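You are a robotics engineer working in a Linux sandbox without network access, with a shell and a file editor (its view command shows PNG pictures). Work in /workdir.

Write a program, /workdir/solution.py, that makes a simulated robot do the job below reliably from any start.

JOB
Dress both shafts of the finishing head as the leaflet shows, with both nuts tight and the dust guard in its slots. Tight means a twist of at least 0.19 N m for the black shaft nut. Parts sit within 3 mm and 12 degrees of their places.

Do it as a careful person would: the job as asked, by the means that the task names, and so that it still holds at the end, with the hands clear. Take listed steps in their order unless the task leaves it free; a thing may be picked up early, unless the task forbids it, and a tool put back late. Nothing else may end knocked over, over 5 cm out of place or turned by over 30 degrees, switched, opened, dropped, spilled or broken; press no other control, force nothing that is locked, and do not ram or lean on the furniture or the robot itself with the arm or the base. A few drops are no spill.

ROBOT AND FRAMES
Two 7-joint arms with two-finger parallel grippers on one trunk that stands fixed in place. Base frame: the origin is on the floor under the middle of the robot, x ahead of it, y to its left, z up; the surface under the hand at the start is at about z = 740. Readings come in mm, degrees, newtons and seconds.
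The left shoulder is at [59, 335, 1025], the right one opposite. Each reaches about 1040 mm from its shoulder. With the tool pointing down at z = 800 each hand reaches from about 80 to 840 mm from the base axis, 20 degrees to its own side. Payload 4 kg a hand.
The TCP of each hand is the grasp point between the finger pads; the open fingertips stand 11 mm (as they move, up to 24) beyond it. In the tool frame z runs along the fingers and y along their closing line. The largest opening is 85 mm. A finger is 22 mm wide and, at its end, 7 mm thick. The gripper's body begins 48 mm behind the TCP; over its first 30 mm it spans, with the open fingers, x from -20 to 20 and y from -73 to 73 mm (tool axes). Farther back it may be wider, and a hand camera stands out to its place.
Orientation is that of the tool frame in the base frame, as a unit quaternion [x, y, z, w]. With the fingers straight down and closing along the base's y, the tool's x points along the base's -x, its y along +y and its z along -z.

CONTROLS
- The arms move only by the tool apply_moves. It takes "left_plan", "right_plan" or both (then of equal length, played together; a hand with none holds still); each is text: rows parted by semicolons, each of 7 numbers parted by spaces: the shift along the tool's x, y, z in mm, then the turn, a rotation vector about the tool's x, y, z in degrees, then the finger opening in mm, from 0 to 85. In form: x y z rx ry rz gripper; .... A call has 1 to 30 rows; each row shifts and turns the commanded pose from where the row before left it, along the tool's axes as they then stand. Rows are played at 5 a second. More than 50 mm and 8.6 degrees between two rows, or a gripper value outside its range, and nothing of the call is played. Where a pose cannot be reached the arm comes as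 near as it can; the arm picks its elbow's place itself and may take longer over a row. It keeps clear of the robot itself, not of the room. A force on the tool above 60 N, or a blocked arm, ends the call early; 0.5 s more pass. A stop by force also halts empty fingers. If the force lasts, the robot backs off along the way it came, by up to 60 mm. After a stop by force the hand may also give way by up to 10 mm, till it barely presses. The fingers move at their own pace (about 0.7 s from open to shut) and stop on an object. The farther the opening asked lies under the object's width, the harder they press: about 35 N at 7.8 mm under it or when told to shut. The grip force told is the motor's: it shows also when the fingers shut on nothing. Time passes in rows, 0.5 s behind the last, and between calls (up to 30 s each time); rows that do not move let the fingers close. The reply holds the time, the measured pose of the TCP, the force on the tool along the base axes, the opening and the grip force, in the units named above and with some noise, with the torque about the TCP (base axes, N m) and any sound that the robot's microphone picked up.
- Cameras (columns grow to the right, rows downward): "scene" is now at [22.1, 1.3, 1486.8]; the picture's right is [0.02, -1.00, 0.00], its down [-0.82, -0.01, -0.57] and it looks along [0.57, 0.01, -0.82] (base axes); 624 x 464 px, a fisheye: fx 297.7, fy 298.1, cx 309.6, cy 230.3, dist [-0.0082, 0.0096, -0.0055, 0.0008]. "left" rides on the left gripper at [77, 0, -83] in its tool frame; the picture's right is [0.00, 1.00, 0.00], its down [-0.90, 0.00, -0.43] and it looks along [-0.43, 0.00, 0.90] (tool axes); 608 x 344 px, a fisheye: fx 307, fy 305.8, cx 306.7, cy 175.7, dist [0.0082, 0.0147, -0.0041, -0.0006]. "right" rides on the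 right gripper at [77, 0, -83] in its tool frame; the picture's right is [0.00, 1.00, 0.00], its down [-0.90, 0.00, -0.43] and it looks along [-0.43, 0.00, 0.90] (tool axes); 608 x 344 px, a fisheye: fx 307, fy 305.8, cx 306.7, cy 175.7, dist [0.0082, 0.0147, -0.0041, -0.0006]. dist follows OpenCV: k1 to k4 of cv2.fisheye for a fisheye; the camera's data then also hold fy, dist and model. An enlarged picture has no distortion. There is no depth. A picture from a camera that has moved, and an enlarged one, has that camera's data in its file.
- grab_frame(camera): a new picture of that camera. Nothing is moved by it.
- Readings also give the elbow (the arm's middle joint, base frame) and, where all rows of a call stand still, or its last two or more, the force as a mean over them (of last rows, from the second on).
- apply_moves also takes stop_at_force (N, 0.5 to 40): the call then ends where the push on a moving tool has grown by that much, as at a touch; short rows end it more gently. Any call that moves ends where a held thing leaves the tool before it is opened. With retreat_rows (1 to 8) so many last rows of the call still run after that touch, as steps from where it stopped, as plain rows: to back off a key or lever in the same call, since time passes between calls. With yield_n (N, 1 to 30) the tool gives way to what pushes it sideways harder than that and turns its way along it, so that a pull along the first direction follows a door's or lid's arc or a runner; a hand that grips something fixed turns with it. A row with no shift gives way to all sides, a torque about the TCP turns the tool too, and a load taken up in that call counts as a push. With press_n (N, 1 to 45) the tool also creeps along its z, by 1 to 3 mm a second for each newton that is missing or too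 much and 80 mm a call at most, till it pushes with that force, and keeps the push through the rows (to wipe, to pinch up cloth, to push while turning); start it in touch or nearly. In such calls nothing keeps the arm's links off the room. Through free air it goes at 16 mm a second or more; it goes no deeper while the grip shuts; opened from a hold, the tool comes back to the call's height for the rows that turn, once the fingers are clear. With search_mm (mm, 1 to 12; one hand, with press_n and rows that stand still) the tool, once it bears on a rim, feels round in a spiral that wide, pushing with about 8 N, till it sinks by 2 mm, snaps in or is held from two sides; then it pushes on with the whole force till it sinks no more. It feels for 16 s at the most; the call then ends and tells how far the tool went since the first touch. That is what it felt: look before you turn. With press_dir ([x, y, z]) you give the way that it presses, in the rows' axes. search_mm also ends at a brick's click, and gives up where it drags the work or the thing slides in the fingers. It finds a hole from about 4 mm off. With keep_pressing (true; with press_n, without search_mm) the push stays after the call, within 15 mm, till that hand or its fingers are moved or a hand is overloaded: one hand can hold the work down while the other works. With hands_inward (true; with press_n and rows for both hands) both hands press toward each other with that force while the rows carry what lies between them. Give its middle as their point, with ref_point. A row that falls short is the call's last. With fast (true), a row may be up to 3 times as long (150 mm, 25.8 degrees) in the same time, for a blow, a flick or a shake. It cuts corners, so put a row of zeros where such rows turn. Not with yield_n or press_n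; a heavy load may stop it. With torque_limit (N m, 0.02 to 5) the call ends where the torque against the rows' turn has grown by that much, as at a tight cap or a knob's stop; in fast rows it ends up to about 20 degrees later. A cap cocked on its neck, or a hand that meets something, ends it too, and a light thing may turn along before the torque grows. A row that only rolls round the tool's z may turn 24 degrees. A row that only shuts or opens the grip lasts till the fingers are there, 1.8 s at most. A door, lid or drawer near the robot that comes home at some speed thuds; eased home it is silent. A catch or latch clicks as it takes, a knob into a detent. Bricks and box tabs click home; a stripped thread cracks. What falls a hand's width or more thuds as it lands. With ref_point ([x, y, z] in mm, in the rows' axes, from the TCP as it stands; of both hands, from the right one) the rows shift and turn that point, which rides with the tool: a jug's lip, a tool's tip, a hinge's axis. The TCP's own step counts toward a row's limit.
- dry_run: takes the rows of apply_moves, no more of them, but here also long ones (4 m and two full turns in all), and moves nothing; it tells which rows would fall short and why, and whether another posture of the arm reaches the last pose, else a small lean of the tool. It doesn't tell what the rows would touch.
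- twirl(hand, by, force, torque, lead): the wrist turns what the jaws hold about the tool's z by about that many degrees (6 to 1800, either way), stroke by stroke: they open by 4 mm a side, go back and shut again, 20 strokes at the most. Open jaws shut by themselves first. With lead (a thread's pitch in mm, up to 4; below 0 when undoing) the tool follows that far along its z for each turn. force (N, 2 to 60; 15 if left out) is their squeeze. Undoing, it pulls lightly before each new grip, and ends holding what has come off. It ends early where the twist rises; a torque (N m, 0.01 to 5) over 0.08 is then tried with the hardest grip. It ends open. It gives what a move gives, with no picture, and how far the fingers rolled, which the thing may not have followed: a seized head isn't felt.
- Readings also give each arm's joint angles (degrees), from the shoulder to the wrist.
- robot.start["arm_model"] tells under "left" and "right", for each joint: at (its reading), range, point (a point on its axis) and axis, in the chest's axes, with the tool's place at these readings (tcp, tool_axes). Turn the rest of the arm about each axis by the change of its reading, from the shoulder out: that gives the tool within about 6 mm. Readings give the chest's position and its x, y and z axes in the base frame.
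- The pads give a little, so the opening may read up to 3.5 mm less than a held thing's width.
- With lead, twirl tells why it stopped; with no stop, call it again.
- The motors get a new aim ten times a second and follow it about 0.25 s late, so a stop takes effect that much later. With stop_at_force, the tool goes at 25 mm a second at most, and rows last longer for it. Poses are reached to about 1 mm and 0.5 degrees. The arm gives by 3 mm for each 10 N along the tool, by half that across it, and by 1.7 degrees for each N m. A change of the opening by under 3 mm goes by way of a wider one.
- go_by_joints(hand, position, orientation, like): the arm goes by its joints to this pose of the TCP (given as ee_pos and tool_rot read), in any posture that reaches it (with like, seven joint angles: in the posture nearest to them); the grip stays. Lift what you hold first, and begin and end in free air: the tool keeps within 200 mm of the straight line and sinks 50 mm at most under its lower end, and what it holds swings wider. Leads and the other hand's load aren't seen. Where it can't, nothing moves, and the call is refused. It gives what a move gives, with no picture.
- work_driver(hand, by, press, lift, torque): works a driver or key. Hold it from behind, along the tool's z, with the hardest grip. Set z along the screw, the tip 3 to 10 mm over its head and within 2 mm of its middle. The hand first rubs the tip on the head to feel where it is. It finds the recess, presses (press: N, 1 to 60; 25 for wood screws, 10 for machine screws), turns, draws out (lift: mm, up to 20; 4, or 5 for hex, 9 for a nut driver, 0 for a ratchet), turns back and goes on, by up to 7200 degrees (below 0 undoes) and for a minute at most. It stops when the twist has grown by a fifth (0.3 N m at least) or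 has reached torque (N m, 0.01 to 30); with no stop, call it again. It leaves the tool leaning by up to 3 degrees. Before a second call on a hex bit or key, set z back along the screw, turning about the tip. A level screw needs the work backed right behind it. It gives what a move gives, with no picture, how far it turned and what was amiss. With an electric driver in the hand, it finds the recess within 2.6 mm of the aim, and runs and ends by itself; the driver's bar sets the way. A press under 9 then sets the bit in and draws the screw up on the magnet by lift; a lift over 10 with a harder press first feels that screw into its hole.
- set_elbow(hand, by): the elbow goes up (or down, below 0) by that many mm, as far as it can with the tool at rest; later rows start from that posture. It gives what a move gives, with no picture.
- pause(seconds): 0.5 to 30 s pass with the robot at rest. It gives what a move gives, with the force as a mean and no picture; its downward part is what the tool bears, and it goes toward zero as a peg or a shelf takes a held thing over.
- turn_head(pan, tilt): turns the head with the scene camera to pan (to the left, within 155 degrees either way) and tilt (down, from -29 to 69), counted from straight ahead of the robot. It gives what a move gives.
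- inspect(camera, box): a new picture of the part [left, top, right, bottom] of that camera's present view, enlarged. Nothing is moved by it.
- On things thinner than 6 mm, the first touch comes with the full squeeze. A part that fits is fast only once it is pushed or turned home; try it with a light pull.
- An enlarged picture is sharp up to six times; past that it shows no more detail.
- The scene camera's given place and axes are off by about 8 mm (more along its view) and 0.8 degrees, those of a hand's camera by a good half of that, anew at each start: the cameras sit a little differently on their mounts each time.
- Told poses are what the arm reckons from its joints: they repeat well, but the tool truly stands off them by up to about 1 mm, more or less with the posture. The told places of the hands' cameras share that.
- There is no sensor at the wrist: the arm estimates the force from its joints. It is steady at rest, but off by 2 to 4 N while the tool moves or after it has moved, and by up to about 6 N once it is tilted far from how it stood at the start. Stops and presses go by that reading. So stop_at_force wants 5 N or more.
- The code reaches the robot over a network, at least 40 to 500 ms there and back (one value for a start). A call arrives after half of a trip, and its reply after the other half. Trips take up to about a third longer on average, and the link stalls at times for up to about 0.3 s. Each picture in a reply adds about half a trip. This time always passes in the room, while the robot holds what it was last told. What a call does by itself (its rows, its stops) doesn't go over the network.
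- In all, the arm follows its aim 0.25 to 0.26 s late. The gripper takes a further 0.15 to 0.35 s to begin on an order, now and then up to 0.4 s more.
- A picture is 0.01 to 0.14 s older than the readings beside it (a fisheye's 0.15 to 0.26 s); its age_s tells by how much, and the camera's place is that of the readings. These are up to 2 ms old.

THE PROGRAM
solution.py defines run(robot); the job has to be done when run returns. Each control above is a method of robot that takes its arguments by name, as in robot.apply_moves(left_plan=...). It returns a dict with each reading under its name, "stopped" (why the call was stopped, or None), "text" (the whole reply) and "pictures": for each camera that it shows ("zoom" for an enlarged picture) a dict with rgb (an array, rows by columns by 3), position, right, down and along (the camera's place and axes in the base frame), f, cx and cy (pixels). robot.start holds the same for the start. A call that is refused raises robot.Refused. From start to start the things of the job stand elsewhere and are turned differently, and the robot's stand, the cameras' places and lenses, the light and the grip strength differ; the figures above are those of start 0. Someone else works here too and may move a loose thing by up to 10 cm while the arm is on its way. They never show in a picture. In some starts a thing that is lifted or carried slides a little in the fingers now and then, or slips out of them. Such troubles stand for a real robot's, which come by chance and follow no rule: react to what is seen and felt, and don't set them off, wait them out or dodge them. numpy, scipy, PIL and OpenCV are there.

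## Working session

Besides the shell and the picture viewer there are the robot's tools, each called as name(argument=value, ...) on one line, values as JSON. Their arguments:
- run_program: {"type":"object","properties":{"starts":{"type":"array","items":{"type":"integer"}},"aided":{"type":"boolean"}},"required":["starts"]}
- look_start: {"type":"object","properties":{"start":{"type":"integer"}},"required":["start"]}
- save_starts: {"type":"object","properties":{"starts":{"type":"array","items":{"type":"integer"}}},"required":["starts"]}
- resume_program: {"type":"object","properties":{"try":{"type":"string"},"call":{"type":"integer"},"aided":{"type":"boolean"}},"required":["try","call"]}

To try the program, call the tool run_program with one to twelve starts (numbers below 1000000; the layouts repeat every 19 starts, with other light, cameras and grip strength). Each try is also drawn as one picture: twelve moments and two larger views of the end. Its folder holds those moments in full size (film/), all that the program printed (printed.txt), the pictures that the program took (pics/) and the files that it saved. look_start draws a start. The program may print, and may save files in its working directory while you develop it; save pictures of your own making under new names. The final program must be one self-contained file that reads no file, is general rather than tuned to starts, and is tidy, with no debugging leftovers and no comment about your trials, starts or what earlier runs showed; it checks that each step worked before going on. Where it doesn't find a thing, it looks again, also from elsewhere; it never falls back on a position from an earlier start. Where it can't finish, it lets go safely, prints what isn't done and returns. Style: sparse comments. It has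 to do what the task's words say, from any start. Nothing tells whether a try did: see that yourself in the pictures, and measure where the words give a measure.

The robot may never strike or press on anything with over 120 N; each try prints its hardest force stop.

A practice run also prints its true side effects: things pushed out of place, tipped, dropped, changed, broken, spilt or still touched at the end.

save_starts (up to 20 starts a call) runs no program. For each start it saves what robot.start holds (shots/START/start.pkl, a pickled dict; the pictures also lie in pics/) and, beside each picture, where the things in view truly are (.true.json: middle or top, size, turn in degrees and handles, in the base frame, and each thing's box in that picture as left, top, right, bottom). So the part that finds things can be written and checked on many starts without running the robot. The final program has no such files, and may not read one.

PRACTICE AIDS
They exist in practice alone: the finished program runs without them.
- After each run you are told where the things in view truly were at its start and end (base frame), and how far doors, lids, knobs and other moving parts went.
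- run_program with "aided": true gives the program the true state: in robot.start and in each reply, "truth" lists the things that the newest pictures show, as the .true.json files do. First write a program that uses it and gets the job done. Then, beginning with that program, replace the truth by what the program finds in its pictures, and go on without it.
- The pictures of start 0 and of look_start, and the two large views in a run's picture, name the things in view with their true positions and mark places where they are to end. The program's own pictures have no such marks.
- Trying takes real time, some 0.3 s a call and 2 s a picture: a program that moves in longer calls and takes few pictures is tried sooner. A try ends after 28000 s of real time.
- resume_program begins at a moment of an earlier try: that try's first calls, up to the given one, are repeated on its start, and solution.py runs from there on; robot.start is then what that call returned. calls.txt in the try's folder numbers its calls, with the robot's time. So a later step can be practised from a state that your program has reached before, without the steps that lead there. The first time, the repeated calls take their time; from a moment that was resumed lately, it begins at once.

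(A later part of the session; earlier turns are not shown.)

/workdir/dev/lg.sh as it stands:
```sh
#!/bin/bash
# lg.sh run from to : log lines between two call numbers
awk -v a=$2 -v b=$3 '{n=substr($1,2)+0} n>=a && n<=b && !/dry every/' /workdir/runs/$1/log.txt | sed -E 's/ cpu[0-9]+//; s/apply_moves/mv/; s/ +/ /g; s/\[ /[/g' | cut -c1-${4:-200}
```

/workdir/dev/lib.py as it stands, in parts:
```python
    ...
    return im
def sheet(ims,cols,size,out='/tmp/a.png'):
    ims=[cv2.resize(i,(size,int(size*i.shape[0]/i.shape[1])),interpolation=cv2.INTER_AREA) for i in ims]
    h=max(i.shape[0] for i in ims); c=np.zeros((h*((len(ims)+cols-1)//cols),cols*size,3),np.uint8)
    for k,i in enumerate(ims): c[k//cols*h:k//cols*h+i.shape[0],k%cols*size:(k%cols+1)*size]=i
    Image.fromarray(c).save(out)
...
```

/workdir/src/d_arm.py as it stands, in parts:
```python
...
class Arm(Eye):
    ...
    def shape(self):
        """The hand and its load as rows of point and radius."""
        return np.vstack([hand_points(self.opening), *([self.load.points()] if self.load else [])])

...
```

View /workdir/runs/025_start4/film.png

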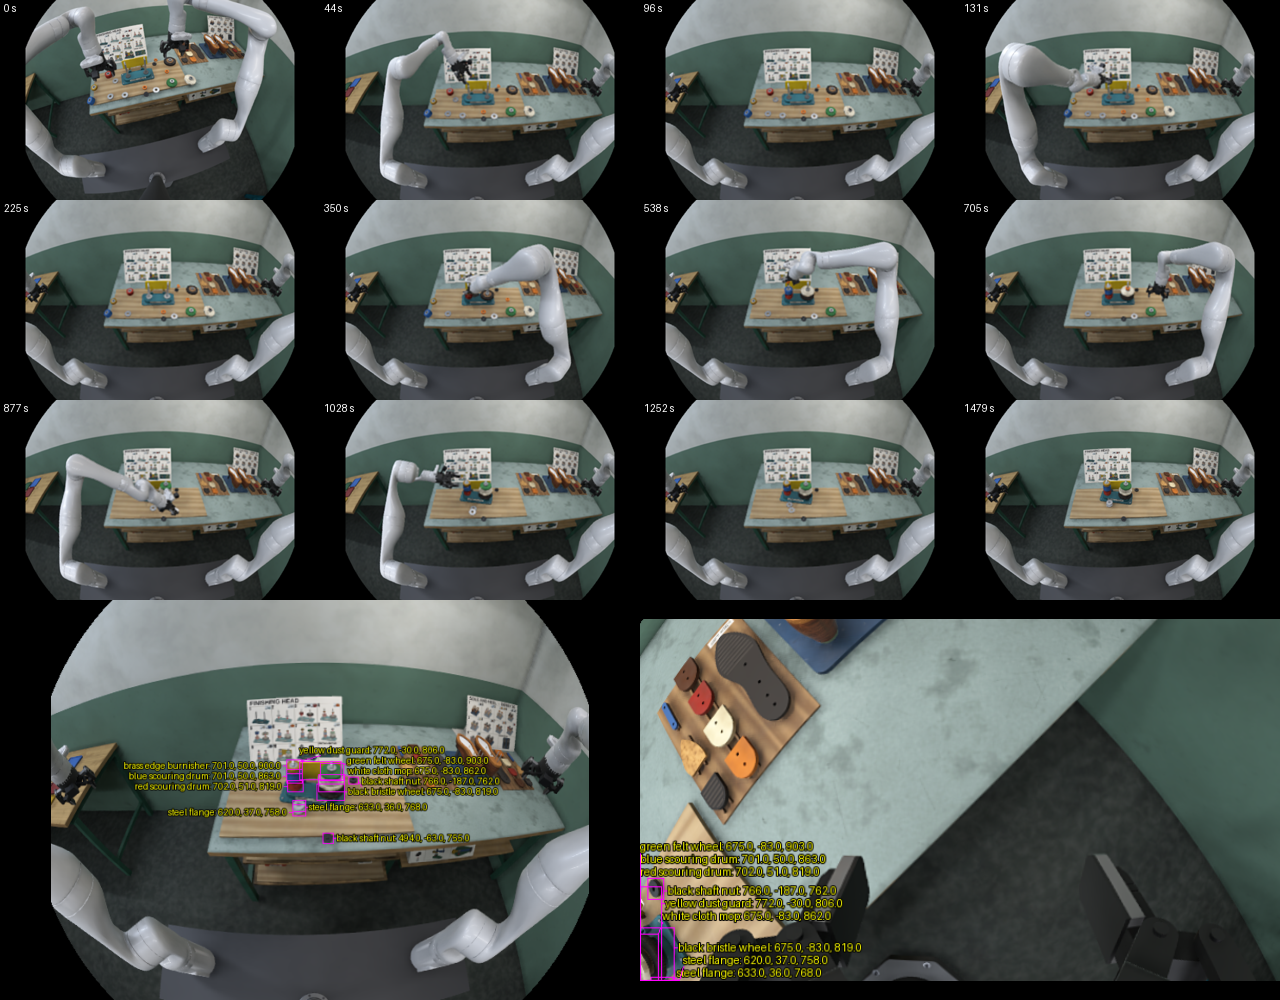

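```bash
cd /workdir; dev/lg.sh 025_start4 416 560 230
```

```text
[416 694s p67] seat brass edge burnisher 0.84 [-0.2 0. 0.2] 0.2
[416 694s p67] ===== the green felt wheel on the right shaft
[416 694s p67] plan green felt wheel right ('right', '', np.float64(0.5), 'lean 40', array([-122.1, -235.5, 14. ]), array([0. , -68. , 136.5]))
[418 696s p67] mv l [-66.9 148.6 319.9] F [0.3 -0.3 -1.3] w 85.1 0.0 j [-7 18 -9 111 95 -40 -64] 
[419 702s p67] go_by_joints l [-234.2 750. 331.1] F [1.2 0.6 -0.4] w 85.1 0.1 j [-49 14 -2 89 0 52 2] 
[421 705s p67] mv r [-102.6 -248.8 135.1] F [-2.6 -0.1 1.3] w 85.1 0.1 j [-1 36 -11 88 8 57 -37] 
[425 713s p68] mv r [-159.6 -223.3 91.1] F [1.4 1.3 -2. ] w 85.1 0.1 j [50 31 34 127 41 8 -88] 
[427 714s p69] examined green felt wheel right [-122. -235.3 0.1] tilt 0.1 yaw 26 0.76
[427 714s p69] plan green felt wheel right ('right', '', np.float64(0.4), 'lean 40', array([-122. , -235.3, 14.1]), array([0. , -68. , 136.5]))
[429 718s p69] mv r [-126.7 -240.8 107.1] F [1.7 1.4 0. ] w 42.3 0.0 j [18 37 44 125 87 -59 -40] 
[431 720s p69] mv r [-126. -239.9 72. ] F [1.7 0.9 1.6] w 42.3 0.0 j [16 43 42 126 81 -61 -34] 
[432 722s p69] mv r {'stop_at_force': 9} [-126.4 -240.7 41.7] F [0.9 0.2 2.5] w 42.3 0.0 j [15 48 41 126 76 -63 -29] 
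[433 723s p69] mv r [-126.6 -240.5 42.1] F [1.7 0. 4.1] w 31.9 36.8 j [15 48 41 126 76 -63 -29] 
[434 725s p69] mv r [-126.9 -240.3 71.9] F [2.5 0.7 2.3] w 31.9 36.8 j [16 43 42 126 81 -60 -33] 
[435 726s p69] mv r [-127. -240.4 106.8] F [3.7 0.2 0.6] w 31.9 36.9 j [18 38 44 125 87 -59 -40] 
[437 730s p69] mv r [-7. -69.9 252.7] F [1.5 0.2 2.7] w 31.9 37.0 j [59 33 59 98 116 -34 -129] 
[439 732s p70] held green felt wheel 0.80 [0.7 0.4 0.7] [0.2 0.2 0. ]
[440 733s p70] mv r [-7.2 -71.4 238.3] F [1.8 0.2 1.8] w 31.9 37.4 j [58 34 57 100 114 -32 -127] 
[441 736s p70] mv r {'stop_at_force': 8} [-6.5 -70.6 177.7] F [2.9 0.6 1.4] w 31.9 37.2 j [52 37 47 104 98 -25 -111] 
[442 738s p70] mv r [-6.5 -70.6 177.6] F [2.8 0. 1.5] w 41.7 0.0 j [52 37 47 104 98 -25 -111] 
[443 739s p70] mv r [-7.2 -71. 252.5] F [-0.1 1.3 1.7] w 41.7 0.1 j [59 33 58 99 117 -33 -130] 
[445 743s p70] mv r [-101.6 -73.1 169.3] F [2.1 -0.5 0.8] w 84.8 0.1 j [93 65 83 131 38 -31 -98] 
[447 744s p71] seat green felt wheel 0.79 [1. -0.5 0.6] 0.2
[447 744s p71] ===== the steel flange on the left shaft
[447 744s p71] plan steel flange left ('left', '', np.float64(0.3), 'lean 40', array([-156. , -108.4, 5. ]), array([0. , 68. , 156.5]))
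[449 747s p71] mv r [-101.7 -72.6 320.1] F [4.3 0.5 0.5] w 84.8 0.1 j [102 29 82 120 49 2 -84] 
[450 755s p71] go_by_joints r [-234.5 -690.7 330.5] F [0.8 1.3 -3.4] w 84.8 0.0 j [-44 14 4 89 -2 52 4] 
[452 761s p71] mv l [-197.7 -51.1 108.4] F [0.5 -0.2 -1.9] w 85.1 0.1 j [2 52 -58 121 -46 -33 78] 
[456 766s p72] mv l [-169.6 -92.5 77. ] F [0.6 0.8 -1.1] w 85.1 0.1 j [20 56 -50 81 -128 -50 154] 
[458 767s p73] examined steel flange left [-156.2 -108.1 0.6] tilt 1.5 yaw -0 0.64
[458 767s p73] plan steel flange left ('left', '', np.float64(0.3), 'lean 40', array([-156. , -108.1, 5.1]), array([0. , 68. , 156.5]))
[460 770s p73] mv l [-157.2 -103.1 90.8] F [-0.6 -0.5 -0.1] w 58.5 0.1 j [6 55 -50 99 -110 -14 155] 
[462 772s p73] mv l [-155.8 -102.6 54.8] F [0.4 -0.6 -0.9] w 58.5 0.0 j [11 55 -40 100 -104 -6 147] 
[463 774s p73] mv l {'stop_at_force': 9} [-156.9 -102.7 25.2] F [1.1 -1.1 -0.9] w 58.5 0.0 j [21 53 -23 100 -107 7 144] 
[464 776s p73] mv l [-157.1 -102.7 25.4] F [0.9 -1.4 -0.3] w 47.9 37.9 j [21 53 -23 100 -107 7 144] 
[465 777s p73] mv l [-156.1 -102.3 54.4] F [-0.4 -0.3 -2.1] w 47.9 38.3 j [11 55 -40 100 -103 -6 147] 
[466 779s p73] mv l [-156.8 -102.3 89.9] F [0.9 -0.7 0.2] w 38.4 0.0 j [6 55 -51 99 -108 -15 154] 
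[466 779s p73] TROUBLE the steel flange slipped out of the fingers
[466 779s p73] plan steel flange left ('right', '', np.float64(0.3), 'lean 40', array([-125.8, 220.3, 5. ]), array([0. , 68. , 156.5]))
[468 780s p73] mv l [-156.9 -102.5 89.6] F [0.5 -0.6 0.3] w 38.4 0.1 j [6 55 -51 99 -108 -15 154] stopped in row 1 (left hand): the held thing left the tool; the commanded p
[469 790s p73] go_by_joints l [-234.7 750.3 331.1] F [1.7 0.9 -0.8] w 38.4 0.0 j [-45 14 3 89 -2 52 4] 
[471 795s p73] mv r [-163.4 160.8 105.4] F [2.1 -0.2 0.9] w 84.8 0.1 j [23 43 -28 110 -22 -15 42] 
[475 802s p74] mv r [-133.5 201.6 72.5] F [0.5 2. -0.4] w 84.8 0.0 j [52 53 13 67 -18 47 20] 
[477 803s p75] examined steel flange right [-124.8 220.8 0. ] tilt 0.0 yaw -0 0.61
[477 803s p75] plan steel flange left ('right', '', np.float64(0.3), 'lean 40', array([-124.8, 220.8, 4.5]), array([0. , 68. , 156.5]))
[479 806s p75] mv r [-126.2 216. 89.8] F [0.6 -1.8 1.8] w 58.0 0.1 j [21 53 -26 83 -24 20 68] 
[481 808s p75] mv r [-126. 216.1 54.3] F [1.2 -1.6 0.5] w 58.0 0.1 j [20 57 -28 84 -23 16 70] 
[482 810s p75] mv r {'stop_at_force': 9} [-125.1 215.6 24.2] F [1.6 -0.5 1. ] w 58.0 0.0 j [20 61 -29 84 -22 13 72] 
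[483 812s p75] mv r [-125.5 215.7 24.2] F [1.9 -1.6 0.3] w 47.9 40.1 j [20 61 -29 84 -22 13 72] 
[484 813s p75] mv r [-126.1 216. 54.6] F [2.6 0.8 -0.6] w 47.9 40.0 j [20 57 -28 84 -23 16 70] 
[485 815s p75] mv r [-125.8 215.9 89.6] F [2.6 -0.1 -1.1] w 47.9 40.3 j [21 53 -26 83 -23 20 67] 
[487 818s p75] mv r [-5.2 65.5 228.1] F [2. -0.4 -0.8] w 47.9 40.5 j [43 34 19 87 -26 22 20] 
[489 820s p76] held steel flange 0.75 [-0.4 -0. 1. ] [0.3 1.4 -0.5]
[490 821s p76] mv r [-4.1 65.5 212.2] F [4. -0.2 -0.4] w 47.9 39.8 j [43 35 18 89 -26 17 20] 
[491 824s p76] mv r {'stop_at_force': 8} [-4. 66. 181.] F [1.2 1.4 1.6] w 47.9 40.2 j [41 37 14 91 -27 12 22] 
[492 825s p76] mv r [-3.9 66.1 181.4] F [3.5 0.2 1.6] w 58.0 0.0 j [41 37 14 91 -27 12 22] heard: thud
[493 827s p76] mv r [-3.5 66.4 227.5] F [1.3 2.9 -0.2] w 58.0 0.1 j [44 34 19 88 -25 20 19] 
[495 830s p76] mv r [-50.6 32.4 205.7] F [2.3 -0.3 -1.2] w 85.1 0.0 j [24 41 -11 126 -4 -61 8] 
[497 832s p77] seat steel flange 0.19 [0.1 -0.3 25.4] 1.1
[499 835s p77] mv r [-19.1 -0.2 206.7] F [2.8 0.5 0.5] w 85.1 0.1 j [-8 44 -22 94 106 -40 -56] 
[501 837s p78] seat steel flange 0.00 None None
[503 842s p78] mv r [-62.8 74.1 205.6] F [4.8 -0.6 -0.7] w 85.1 0.1 j [57 49 -4 97 -80 -69 35] 
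[505 843s p79] seat steel flange 0.00 None None
[505 843s p79] plan steel flange left ('left', '', np.float64(1.3), 'lean 40', array([-156. , -108.1, 4.5]), array([0. , 68. , 156.5]))
[507 846s p79] mv r [-62.5 73.9 320.2] F [4.8 1. -1.7] w 85.1 0.1 j [56 38 -5 93 -87 -68 51] 
[508 853s p79] go_by_joints r [-234. -691.1 331. ] F [-0.1 0.1 -3.4] w 85.1 0.2 j [-46 14 2 89 -2 52 3] 
[510 858s p79] mv l [-199.2 -50.2 105.9] F [0.4 -0.9 -1.3] w 85.1 0.1 j [2 52 -57 121 -45 -33 77] 
[514 864s p80] mv l [-169.1 -91.7 76.3] F [1.3 0.6 -0.3] w 85.1 0.0 j [19 56 -51 81 -127 -50 154] 
[516 865s p81] examined steel flange left [-155.4 -107.1 0.5] tilt 1.4 yaw -0 0.64
[516 865s p81] plan steel flange left ('left', '', np.float64(0.3), 'lean 40', array([-155.3, -107.1, 5. ]), array([0. , 68. , 156.5]))
[518 868s p81] mv l [-156.4 -102.3 90.8] F [0.1 -0.8 -0.4] w 58.0 0.2 j [6 55 -50 99 -109 -14 154] 
[520 870s p81] mv l [-157. -101.1 55. ] F [0.3 -0.2 -1.5] w 58.0 0.0 j [12 54 -39 100 -103 -4 147] 
[521 872s p81] mv l {'stop_at_force': 9} [-156.5 -102.1 25.5] F [-1.1 -0.9 -0.4] w 58.0 0.1 j [21 53 -22 100 -108 8 145] 
[522 873s p81] mv l [-156.4 -101.9 25.4] F [-0.9 -0.7 0.2] w 47.6 38.4 j [21 53 -22 100 -108 8 145] 
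[523 875s p81] mv l [-155.5 -101.4 54.7] F [0. 0.1 -2.4] w 47.6 38.3 j [11 55 -40 100 -101 -5 144] 
[524 877s p81] mv l [-155.8 -102.1 89.6] F [0. -1. -1.6] w 47.6 38.4 j [5 56 -52 99 -107 -15 153] 
[526 880s p81] mv l [-19.1 53.7 243.9] F [0. 0.6 0.7] w 38.1 0.0 j [-8 39 -54 93 -122 -30 143] stopped in row 11 (left hand): the held thing left the tool; the commanded heard: thud
[527 881s p81] TROUBLE the left arm did not arrive: stopped in row 11 (left hand): the held thing left the tool; the commanded pose is now the measured one
[527 881s p81] TROUBLE the steel flange slipped out of the fingers
[529 884s p81] mv l [-72.4 83.2 208. ] F [0.7 0.4 -0.9] w 85.1 0.1 j [12 33 -34 124 -46 -47 38] 
[531 885s p82] seat steel flange 0.00 None None
[533 888s p82] mv l [-41.1 119.3 205.7] F [-0.4 -2. 0.1] w 85.1 0.0 j [-42 71 -70 116 26 -17 49] 
[535 890s p83] seat steel flange 0.00 None None
[537 892s p83] mv l [-40.6 119.7 320. ] F [0.4 -1.5 -0.7] w 85.1 0.1 j [-46 58 -80 112 20 -6 41] 
[538 898s p83] go_by_joints l [3.2 133.7 320. ] F [0.1 -2.6 0.8] w 85.1 0.0 j [-11 55 -10 56 -64 90 112] 
[539 899s p83] mv l [2.2 132.2 207. ] F [-1.2 -3. 1.1] w 85.1 0.0 j [-11 64 -10 61 -64 86 124] 
[541 900s p84] seat steel flange 0.17 [-0.3 -0. 22. ] 0.2
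[541 900s p84] plan steel flange left None
[543 906s p84] mv l [2. 133.2 320.2] F [0.4 -2.7 0.2] w 85.1 0.1 j [-11 55 -12 57 -64 90 112] 
[544 913s p84] go_by_joints l [-147.3 82.3 319.9] F [0.7 0.7 -1.5] w 85.1 0.0 j [46 8 0 125 -74 -28 55] 
[545 915s p84] mv l [-147.5 82.5 135.1] F [1.3 0.5 -0.3] w 85.1 0.0 j [37 39 -12 136 -37 -60 11] 
[549 922s p85] mv l [-96.8 48.7 75.9] F [0.6 0.9 -1. ] w 85.1 0.1 j [48 44 29 91 -35 38 31] 
[551 923s p86] examined steel flange left [-78.7 38.8 0. ] tilt 0.0 yaw -0 0.66
[551 923s p86] plan steel flange left ('left', '', np.float64(0.1), 'lean 40', array([-78.7, 38.8, 4.5]), array([0. , 68. , 156.5]))
[553 925s p86] mv l [-83.8 40.7 89.4] F [0. 0.3 -0.1] w 58.5 0.1 j [20 40 -18 113 -42 -16 45] 
[555 928s p86] mv l [-83.1 40.6 54.3] F [0.8 0.9 -0.6] w 58.5 0.1 j [17 46 -21 113 -37 -22 42] 
[556 930s p86] mv l {'stop_at_force': 9} [-83.5 41.1 24.7] F [0.7 0.2 0.2] w 58.5 0.0 j [16 50 -23 113 -33 -26 40] 
[557 931s p86] mv l [-83.3 41.2 25.1] F [0.5 -0.2 -0.3] w 46.5 34.6 j [16 50 -23 113 -33 -26 40] 
[558 933s p86] mv l [-83.6 41.2 54.8] F [1.3 1.3 -1.7] w 46.5 35.0 j [18 45 -21 113 -36 -22 42] 
[559 934s p86] mv l [-83.3 41.8 89.5] F [1.7 0.3 -2.2] w 46.5 34.9 j [20 40 -17 113 -40 -16 44] 
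```

```bash
cd /workdir; cat src/d_arm.py; ls runs/025_start4/pics | tail -90 | tr '\n' ' '; ls runs/025_start4/film
```

```text
# ---------------------------------------------------------------- the robot

WRIST = np.array([0, 0, -310])


class Trouble(Exception):
    """A step did not work out."""


class Link:
    """The robot and its newest readings."""

    def __init__(self, robot):
        self.robot, self.readings = robot, dict(robot.start)

    def __call__(self, control, **arguments):
        try:
            reply = getattr(self.robot, control)(**arguments)
        except self.robot.Refused as refusal:
            raise Trouble(f'{control} was refused: {refusal}') from refusal
        if 'left_ee_pos' in reply:
            self.readings = reply
        return reply


class Chain:
    """An arm's kinematics in the base frame; it takes the least joint motion, as the robot does."""

    def __init__(self, start, side):
        model = start['arm_model'][side]
        chest = Pose(start['chest position'], np.array(start['chest axes']).T)
        self.zero, self.limits = np.array(model['at']), np.array(model['range'])
        self.points, self.axes = chest.out(model['point']), unit(np.array(model['axis']) @ chest.axes.T)
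        self.tool = chest @ Pose(model['tcp'], Rotation.from_matrix(np.array(model['tool_axes']).T).as_matrix())
        self.shoulder = self.points[1]

    def forward(self, joints):
        turn, shift, points, axes = np.eye(3), np.zeros(3), [], []
        for point, axis, angle in zip(self.points, self.axes, joints - self.zero):
            points.append(turn @ point + shift), axes.append(turn @ axis)
            turn = turn @ rot(axis * angle)
            shift = points[-1] - turn @ point
        return Pose(shift, turn) @ self.tool, np.array(points), np.array(axes)

    def step(self, joints, target, freedom=1.0):
        for _ in range(8):
            tool, points, axes = self.forward(joints)
            error = np.r_[(target.p - tool.p) / 1000, cv2.Rodrigues(target.axes @ tool.axes.T)[0][:, 0]]
            if abs(error).max() < 1e-3:
                return joints
            jacobian = freedom * np.vstack([np.cross(axes, tool.p - points).T / 1000, axes.T])
            change = jacobian.T @ np.linalg.solve(jacobian @ jacobian.T + 1e-5 * np.eye(6), error)
            change = np.degrees(freedom * change)
            joints = joints + change * min(1, 15 / abs(change).max())
        return None

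    def slack(self, joints):
        """Degrees left to the nearest joint end, to a straight elbow or to an elbow swung far aside."""
        ends = np.minimum(joints - self.limits[:, 0], self.limits[:, 1] - joints).min()
        return min(ends, joints[3] - 10, 65 - abs(joints[2]))

    def follow(self, joints, poses):
        """The joints after passing through poses, or None where the arm cannot."""
        floor = min(4, self.slack(joints) - 1)
        for pose in poses:
            joints = self.step(joints, pose)
            if joints is None or self.slack(joints) < floor:
                return None
        return joints

    def postures(self, target, like):
        """Joints for a pose with the elbow up and the wrist bent either way; the least twisted and nearest first."""
        swing, found = self.axes[0, 2] * bearing(target.out(WRIST) - self.shoulder), []
        for bend in (50, -35):
            joints = np.array([swing, 25, 0, 100, 0, bend, 0])
            for pose in between(self.forward(joints)[0], [target], 60, 12):
                if joints is not None:
                    joints = self.step(joints, pose, np.array([1, 1, 0.3, 1, 1, 1, 1]))
            if joints is not None and self.slack(wrap(joints)) > 4:
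                found.append(wrap(joints))
        return sorted(found, key=lambda joints: np.linalg.norm(joints[2::2]) + np.linalg.norm(joints - like) / 3)


def between(start, waypoints, shift, turn):
    """Poses along straight legs, at most shift mm and turn degrees apart."""
    poses = []
    for end in waypoints:
        far, wide = start.gap(end)
        count = int(np.ceil(max(far / shift, wide / turn, 1e-6)))
        poses += [start.toward(end, (k + 1) / count) for k in range(count)]
        start = end
    return poses


def plan_text(start, poses, opening):
    rows = []
    for pose in poses:
        step = start.inv() @ pose
        rows.append(' '.join(f'{value:.3f}' for value in (*step.p, *rotvec(step.axes), opening)))
        start = pose
    return ';'.join(rows)


class Eye:
    """A camera; frame is where it finds the finishing head in the base frame."""

    def __init__(self, link, name):
        self.link, self.name = link, name
        self.frame, self.mount = Pose(), Pose()
        self.wide = link.robot.start['pictures'][name]

    def view(self, picture):
        return View(picture, self.frame.inv() @ told_pose(picture), self.mount)

    def camera(self):
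        return self.frame.inv() @ told_pose(self.wide) @ self.mount

    def glance(self):
        self.wide = self.link('grab_frame', camera=self.name)['pictures'][self.name]
        return self.view(self.wide)

    def look(self, points):
        """An enlarged picture that holds these points."""
        pixels = project(self.wide, self.camera().into(points))
        size = np.array(self.wide['rgb'].shape[1::-1])
        low = np.clip(pixels.min(0), 0, size - 40)
        high = np.clip(pixels.max(0), low + 40, size)
        reply = self.link('inspect', camera=self.name, box=[int(v) for v in (*low, *high)])
        return self.view(reply['pictures']['zoom'])

    def look_at(self, point, radius):
        return self.look(point + radius * np.vstack([self.camera().axes.T[:2], -self.camera().axes.T[:2]]))


READING_NOISE = np.diag([0.4, 0.4, 0.4, 0.15, 0.15, 0.15]) ** 2


class Arm(Eye):
    """An arm with its hand camera. Its poses are in the finishing head's frame."""

    def __init__(self, link, side):
        super().__init__(link, side)
        self.sign, self.chain = SIDES[side], Chain(link.robot.start, side)
        self.lens = self.measured.inv() @ told_pose(self.wide)
        self.opening, self.parked = 85.0, False
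        self.load = None
        self.anchor()

    def reading(self, name):
        return self.link.readings[f'{self.name}_{name}']

    @property
    def measured(self):
        return Pose(self.reading('ee_pos'), Rotation.from_quat(self.reading('tool_rot')).as_matrix())

    @property
    def pose(self):
        return self.frame.inv() @ self.measured

    @property
    def aim(self):
        return self.frame.inv() @ self.commanded

    @property
    def level(self):
        """The height of the load's underside."""
        return (self.pose @ self.load.held).p[2]

    @property
    def joints(self):
        return np.array(self.reading('joint angles'))

    @property
    def shoulder(self):
        return self.frame.into(self.chain.shoulder)

    def view(self, picture):
        tool = self.frame.inv() @ Pose(self.measured.p, told_pose(picture).axes @ self.lens.axes.T)
        fingers = [tool.out(finger_corners(self.reading('width'), sign)) for sign in (1, -1)]
        return View(picture, tool @ self.lens, self.mount, fingers)

    def camera(self):
        return self.pose @ self.lens @ self.mount

    def strain(self, pose):
        """How awkward a tool pose is for this arm; infinite where it is out of reach."""
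        wrist = pose.out(WRIST) - self.shoulder
        span, out = np.linalg.norm(wrist), np.hypot(*wrist[:2])
        if not 275 < span < 729 or out < 150 or pose.z[2] > 0.05:
            return np.inf
        twist = wrap(bearing(pose.axes[:, 1]) + 90 - bearing(wrist))
        across = max(0, -self.sign * bearing(wrist) - 35)
        return max(0, span - 660) / 40 + max(0, 340 - out) / 70 + (twist / 100) ** 2 + across / 25

    def shape(self):
        """The hand and its load as rows of point and radius."""
        return np.vstack([hand_points(self.opening), *([self.load.points()] if self.load else [])])

    def follow(self, joints, start, waypoints):
        return self.chain.follow(joints, [self.frame @ pose for pose in between(start, waypoints, 60, 12)])

    def anchor(self):
        self.commanded, self.doubt = self.measured, READING_NOISE

    def rest(self):
        """Let the arm settle in free air and weigh its reading against the reckoned command."""
        self.link('pause', seconds=0.5)
        old, seen = self.commanded, self.measured
        far, wide = old.gap(seen)
        if far > 4 or wide > 1.5:
            return self.anchor()
        gain = self.doubt @ np.linalg.inv(self.doubt + READING_NOISE)
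        step = gain @ np.r_[seen.p - old.p, rotvec(seen.axes @ old.axes.T)]
        self.commanded = Pose(old.p + step[:3], rot(step[3:]) @ old.axes)
        self.doubt = self.doubt - gain @ self.doubt + 0.1 * READING_NOISE

    def advance(self, commanded):
        lever = np.eye(6)
        lever[:3, 3:] = np.radians(np.cross(np.eye(3), commanded.p - self.commanded.p)).T
        self.commanded, self.doubt = commanded, lever @ self.doubt @ lever.T

    def play(self, poses, **options):
        """Play rows through these poses; the reply of the last call."""
        poses, self.parked = [self.frame @ pose for pose in poses], False
        for rows in (poses[k:k + 30] for k in range(0, len(poses), 30)):
            plan = plan_text(self.commanded, rows, self.opening)
            reply = self.link('apply_moves', **{f'{self.name}_plan': plan}, **options)
            if "on the row's line" in (reply['stopped'] or ''):
                line = between(self.commanded, rows, 0.3, 1)
                self.advance(min(line, key=lambda pose: np.linalg.norm(pose.p - self.measured.p)))
            elif reply['stopped'] or 'out of reach' in reply['text'] or {'press_n', 'yield_n'} & set(options):
                self.anchor()
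            else:
                self.advance(rows[-1])
            if reply['stopped']:
                break
        return reply

    def glide(self, *waypoints, speed=1.0):
        """Move along straight legs, easing in and out of each."""
        start, poses = self.aim, []
        for end in waypoints:
            far, wide = start.gap(end)
            length = max(far / 48, wide / 8.3) / speed
            count = int(np.ceil(length)) + (2 if length > 1 else 1 if length > 0.1 else 0) or 1
            pace = np.minimum(np.minimum(np.arange(count) + 0.5, count - np.arange(count) - 0.5) / 2, 1)
            poses += [start.toward(end, share) for share in np.cumsum(pace) / pace.sum()]
            start = end
        return self.play(poses)

    def feel(self, target, force):
        """Go slowly to target; whether something stopped the hand on the way."""
        return bool(self.play(between(self.aim, [target], 5, 3), stop_at_force=force)['stopped'])

    def wiggle(self, force, width):
        """Press down and feel round for the way in."""
        down = (-UP @ self.aim.axes).round(4).tolist()
        return self.play([self.aim] * 2, press_n=force, press_dir=down, search_mm=width)

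    def twirl(self, by, torque):
        """Turn what is between the fingers along its thread, with the wrist wound back first; why it stopped."""
        _, _, axes = self.chain.forward(self.joints)
        wound = self.joints[6] * np.sign(axes[6] @ self.measured.z) + np.sign(by) * 90
        self.glide(*[self.aim @ spin(-share * wound) for share in (0.5, 1)])
        reply = self.link('twirl', hand=self.name, by=by, torque=torque, lead=np.sign(by) * PITCH)
        self.anchor()
        return reply['stopped'] or ''

    def reaches(self, waypoints):
        """Whether the robot itself says that it gets along these legs."""
        plan = plan_text(self.commanded, [self.frame @ pose for pose in waypoints], self.opening)
        return 'every row is in reach' in self.link('dry_run', **{f'{self.name}_plan': plan})['text']

    def grip(self, opening):
        self.opening = float(np.clip(opening, 0, 85))
        return self.play([self.aim])

    def holds(self, width):
        return abs(self.reading('width') + 1 - width) < 5 and self.reading('grip_force') > 5

    def hop(self, pose, posture):
        """Go by the joints to a pose high in free air; whether the robot found a way."""
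        target = self.frame @ pose
        try:
            reply = self.link('go_by_joints', hand=self.name, position=target.p.tolist(), like=posture.tolist(),
                              orientation=Rotation.from_matrix(target.axes).as_quat().tolist())
        except Trouble:
            return False
        self.parked = False
        self.anchor()
        if reply['stopped']:
            raise Trouble(f'the {self.name} arm was stopped: {reply["stopped"]}')
        return True
676_zoom.json 676_zoom.png 683_zoom.json 683_zoom.png 687_zoom.json 687_zoom.png 702_zoom.json 702_zoom.png 711_zoom.json 711_zoom.png 715_zoom.json 715_zoom.png 719_zoom.json 719_zoom.png 726_zoom.json 726_zoom.png 730_zoom.json 730_zoom.png 743_zoom.json 743_zoom.png 751_zoom.json 751_zoom.png 755_zoom.json 755_zoom.png 761_zoom.json 761_zoom.png 765_scene.json 765_scene.png 766_zoom.json 766_zoom.png 767_zoom.json 767_zoom.png 768_zoom.json 768_zoom.png 772_zoom.json 772_zoom.png 776_zoom.json 776_zoom.png 788_zoom.json 788_zoom.png 796_zoom.json 796_zoom.png 800_zoom.json 800_zoom.png 804_zoom.json 804_zoom.png 812_zoom.json 812_zoom.png 816_zoom.json 816_zoom.png 820_zoom.json 820_zoom.png 824_zoom.json 824_zoom.png 836_zoom.json 836_zoom.png 844_zoom.json 844_zoom.png 848_zoom.json 848_zoom.png 852_zoom.json 852_zoom.png 857_zoom.json 857_zoom.png 861_zoom.json 861_zoom.png 873_zoom.json 873_zoom.png 883_zoom.json 883_zoom.png 887_zoom.json 887_zoom.png 891_zoom.json 891_zoom.png 895_zoom.json 895_zoom.png 900_zoom.json 900_zoom.png 904_zoom.json 904_zoom.png 908_zoom.json 908_zoom.png 912_zoom.json 912_zoom.png 918_zoom.json 918_zoom.png 922_zoom.json 922_zoom.png 927_zoom.json 927_zoom.png 00_0s.png
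01_44s.png
02_96s.png
03_131s.png
04_225s.png
05_350s.png
06_538s.png
07_705s.png
08_877s.png
09_1028s.png
10_1252s.png
11_1479s.png
```

```bash
cd /workdir; ls runs/025_start4/pics/*.png | sed 's/.*\///' | awk '{printf "%d:%s ", NR, $0}' | cut -c1-1800; echo; sed -n 440,500p runs/025_start4/calls.txt | cut -c1-150
```

```text
1:000_left.png 2:000_right.png 3:000_scene.png 4:008_scene.png 5:010_scene.png 6:011_zoom.png 7:012_zoom.png 8:013_zoom.png 9:014_zoom.png 10:015_zoom.png 11:020_zoom.png 12:024_zoom.png 13:032_zoom.png 14:037_zoom.png 15:042_zoom.png 16:051_zoom.png 17:055_zoom.png 18:063_zoom.png 19:068_zoom.png 20:073_zoom.png 21:078_scene.png 22:079_zoom.png 23:080_zoom.png 24:081_zoom.png 25:086_zoom.png 26:091_zoom.png 27:106_zoom.png 28:118_zoom.png 29:126_zoom.png 30:131_zoom.png 31:145_zoom.png 32:156_zoom.png 33:164_zoom.png 34:168_zoom.png 35:182_zoom.png 36:191_zoom.png 37:199_zoom.png 38:203_zoom.png 39:216_zoom.png 40:225_zoom.png 41:229_zoom.png 42:233_zoom.png 43:246_zoom.png 44:255_zoom.png 45:259_zoom.png 46:264_zoom.png 47:276_zoom.png 48:285_zoom.png 49:293_zoom.png 50:297_zoom.png 51:310_zoom.png 52:318_zoom.png 53:326_zoom.png 54:330_zoom.png 55:343_zoom.png 56:351_zoom.png 57:356_zoom.png 58:360_zoom.png 59:372_zoom.png 60:381_zoom.png 61:385_zoom.png 62:392_zoom.png 63:406_zoom.png 64:410_zoom.png 65:422_zoom.png 66:431_zoom.png 67:438_zoom.png 68:442_zoom.png 69:455_zoom.png 70:463_zoom.png 71:471_zoom.png 72:475_zoom.png 73:487_zoom.png 74:496_zoom.png 75:503_zoom.png 76:507_zoom.png 77:523_zoom.png 78:527_zoom.png 79:539_zoom.png 80:548_zoom.png 81:552_zoom.png 82:556_zoom.png 83:563_zoom.png 84:567_zoom.png 85:583_zoom.png 86:587_zoom.png 87:593_zoom.png 88:599_zoom.png 89:603_zoom.png 90:616_zoom.png 91:624_zoom.png 92:628_zoom.png 93:632_zoom.png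 94:640_zoom.png 95:644_zoom.png 96:659_zoom.png 97:667_zoom.png 98:671_zoom.png 99:676_zoom.png 100:683_zoom.png 101:687_zoom.png 102:702_zoom.png 103:711_zoom.png 104:715_zoom.png 105:719_zoom.png 106:726_zoom.png 107:730_zoom.png 108:743_zoom.png 109:751_zoom.png 110:755_zoom.png 111:761_zoom.png 112:765_scene.pn

440 733.2 s apply_moves
441 736.5 s apply_moves
442 737.7 s apply_moves
443 739.4 s apply_moves
444 739.7 s dry_run
445 743.2 s apply_moves
446 744.3 s pause
447 744.5 s inspect
448 745.1 s dry_run
449 747.4 s apply_moves
450 754.8 s go_by_joints
451 755.0 s dry_run
452 760.6 s apply_moves
453 761.7 s pause
454 761.9 s inspect
455 762.8 s dry_run
456 765.8 s apply_moves
457 766.9 s pause
458 767.1 s inspect
459 768.0 s dry_run
460 769.9 s apply_moves
461 771.0 s pause
462 772.1 s apply_moves
463 774.2 s apply_moves
464 775.5 s apply_moves
465 777.3 s apply_moves
466 778.7 s apply_moves
467 779.2 s dry_run
468 780.1 s apply_moves
469 789.9 s go_by_joints
470 790.2 s dry_run
471 795.1 s apply_moves
472 796.3 s pause
473 796.4 s inspect
474 800.2 s dry_run
475 802.2 s apply_moves
476 803.4 s pause
477 803.5 s inspect
478 804.0 s dry_run
479 806.1 s apply_moves
480 807.2 s pause
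481 808.3 s apply_moves
482 810.1 s apply_moves
483 811.6 s apply_moves
484 813.2 s apply_moves
485 814.7 s apply_moves
486 814.9 s dry_run
487 818.3 s apply_moves
488 819.5 s pause
489 819.6 s inspect
490 821.2 s apply_moves
491 824.0 s apply_moves
492 825.4 s apply_moves
493 826.8 s apply_moves
494 827.2 s dry_run
495 830.4 s apply_moves
496 831.6 s pause
497 831.7 s inspect
498 832.3 s dry_run
499 835.3 s apply_moves
500 836.6 s pause
```

```bash
cd /workdir; cat > dev/sheet.py <<'E'
import sys, cv2, numpy as np
# sheet.py dir name name ... -> /tmp/a.png
d=sys.argv[1]; ims=[]
for n in sys.argv[2:]:
    import glob
    f=sorted(glob.glob(f'{d}/{n}*.png'))[0]
    im=cv2.imread(f); s=min(520/im.shape[1],400/im.shape[0]); im=cv2.resize(im,None,fx=s,fy=s,interpolation=cv2.INTER_AREA)
    c=np.zeros((400,520,3),np.uint8); c[:im.shape[0],:im.shape[1]]=im; cv2.putText(c,n,(5,20),0,0.6,(0,255,255),2); ims.append(c)
while len(ims)%3: ims.append(np.zeros((400,520,3),np.uint8))
cv2.imwrite('/tmp/a.png',np.vstack([np.hstack(ims[i:i+3]) for i in range(0,len(ims),3)]))
E
python3 dev/sheet.py runs/025_start4/pics 487 496 503 507 523 527 539 548 552
```

```text
(no output)
```

View /tmp/a.png

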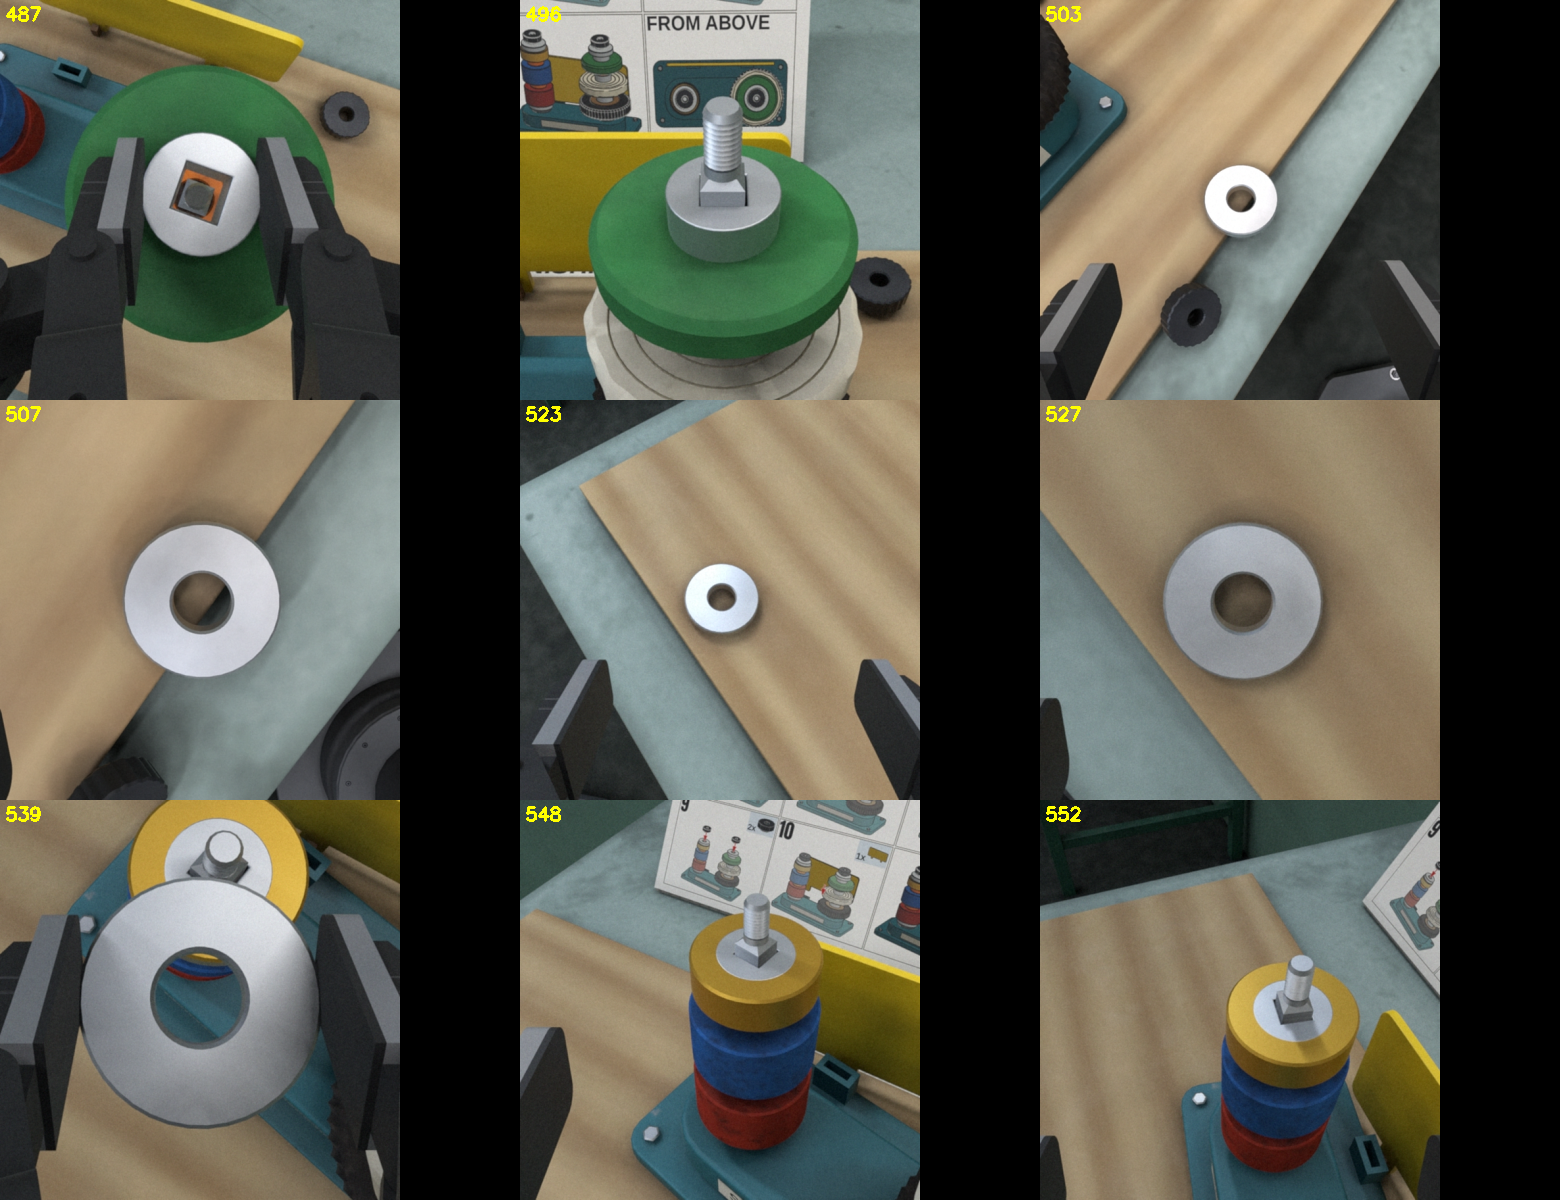

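```bash
cd /workdir; dev/lg.sh 025_start5 270 322 330 | cut -c1-330 | tail -52
```

```text
[271 492s p49] mv l [-22.9 200. 319.9] F [1. -2.7 0.3] w 85.1 0.1 j [-16 14 -8 116 115 -69 -55] 
[272 502s p49] go_by_joints l [-35.9 799.5 329.2] F [0.5 1.3 -0.4] w 85.1 0.0 j [-47 14 1 89 -2 52 4] 
[274 505s p49] mv r [9.7 -404. 113.4] F [-0.3 0.5 -0.7] w 85.1 0.0 j [-22 30 -3 103 2 47 -26] 
[278 510s p50] mv r [-31.7 -391.5 54. ] F [-0.5 1.1 -1.6] w 85.1 0.0 j [-49 32 -27 125 15 14 28] 
[280 511s p51] examined orange spacer right [-10.6 -389.9 -14. ] tilt 0.0 yaw 0 0.78
[280 511s p51] plan orange spacer right ('right', '', np.float64(1.4), 'lean 40', array([-10.6, -389.9, -8. ]), array([-0. , -68. , 82.5]))
[282 515s p51] mv r [-32. -391.5 320.7] F [-1.6 -0.3 -0.5] w 41.9 0.2 j [-69 7 -45 98 -5 66 41] 
[283 522s p51] go_by_joints r [-12.2 -383.6 320.4] F [-0.2 0.5 -1.8] w 41.9 0.1 j [8 6 -1 109 -135 -65 81] 
[284 525s p51] mv r [-12.6 -382.9 76.7] F [-0.9 0. -2. ] w 41.9 0.0 j [17 35 10 129 -101 -34 26] 
[286 527s p51] mv r [-12.6 -383.3 41.9] F [-1.7 -0.8 -1.3] w 41.9 0.1 j [18 41 11 130 -92 -32 15] 
[287 529s p51] mv r {'stop_at_force': 9} [-12.3 -383.2 12.3] F [-0.6 0.7 -1.8] w 41.9 0.1 j [17 46 11 130 -85 -32 5] 
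[288 530s p51] mv r [-12.4 -383.1 12.6] F [-0.9 0.9 -0.9] w 31.7 30.9 j [17 46 11 130 -85 -32 6] 
[289 532s p51] mv r [-12.7 -383.7 41.9] F [-0.7 -0.1 -2. ] w 31.7 30.9 j [18 41 12 130 -92 -32 15] 
[290 533s p51] mv r [-13.1 -383.2 77.7] F [-0.1 0.7 -2.7] w 31.7 30.5 j [17 35 11 129 -101 -34 27] 
[292 536s p51] mv r [-13.4 -383. 320.6] F [-1.2 0.1 -2.3] w 31.7 30.8 j [11 6 2 109 -136 -64 81] 
[293 536s p51] TROUBLE go_by_joints was refused: it found no way there; nothing moved
[294 536s p51] TROUBLE go_by_joints was refused: it found no way there; nothing moved
[295 536s p51] TROUBLE go_by_joints was refused: it found no way there; nothing moved
[296 536s p51] TROUBLE go_by_joints was refused: it found no way there; nothing moved
[297 536s p51] TROUBLE go_by_joints was refused: it found no way there; nothing moved
[298 536s p51] TROUBLE go_by_joints was refused: it found no way there; nothing moved
[299 536s p51] TROUBLE go_by_joints was refused: it found no way there; nothing moved
[300 536s p51] TROUBLE go_by_joints was refused: it found no way there; nothing moved
[301 536s p51] TROUBLE go_by_joints was refused: it found no way there; nothing moved
[302 536s p51] TROUBLE go_by_joints was refused: it found no way there; nothing moved
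[304 540s p51] mv r [-18. -446.9 322.2] F [-1.2 1. -2.2] w 31.7 30.5 j [2 2 8 110 -142 -53 103] 
[305 540s p51] TROUBLE go_by_joints was refused: it found no way there; nothing moved
[306 540s p51] TROUBLE go_by_joints was refused: it found no way there; nothing moved
[308 541s p51] mv r [-22.5 -495.1 323.5] F [0.3 0.2 -2.1] w 31.7 30.9 j [-6 2 13 108 -152 -47 125] 
[309 541s p51] TROUBLE go_by_joints was refused: it found no way there; nothing moved
[310 541s p51] TROUBLE go_by_joints was refused: it found no way there; nothing moved
[312 543s p51] mv r [-25.2 -531. 325.3] F [-0.3 -0.2 -1.8] w 31.7 30.9 j [-11 3 17 106 -161 -45 142] 
[313 543s p51] TROUBLE go_by_joints was refused: it found no way there; nothing moved
[314 543s p51] TROUBLE go_by_joints was refused: it found no way there; nothing moved
[316 544s p51] mv r [-27.5 -558.6 326.4] F [0.3 0.3 -2.3] w 31.7 30.8 j [-16 5 18 103 -168 -45 155] 
[317 544s p51] TROUBLE go_by_joints was refused: it found no way there; nothing moved
[318 544s p51] TROUBLE go_by_joints was refused: it found no way there; nothing moved
[320 545s p51] mv r [-28.9 -578.3 326.8] F [-0.7 0.1 -1.3] w 31.7 30.4 j [-21 7 19 100 -175 -46 165] 
[320 545s p51] TROUBLE the right arm finds no way aside
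[321 545s p51] TROUBLE go_by_joints was refused: it found no way there; nothing moved
[322 545s p51] TROUBLE go_by_joints was refused: it found no way there; nothing moved
```

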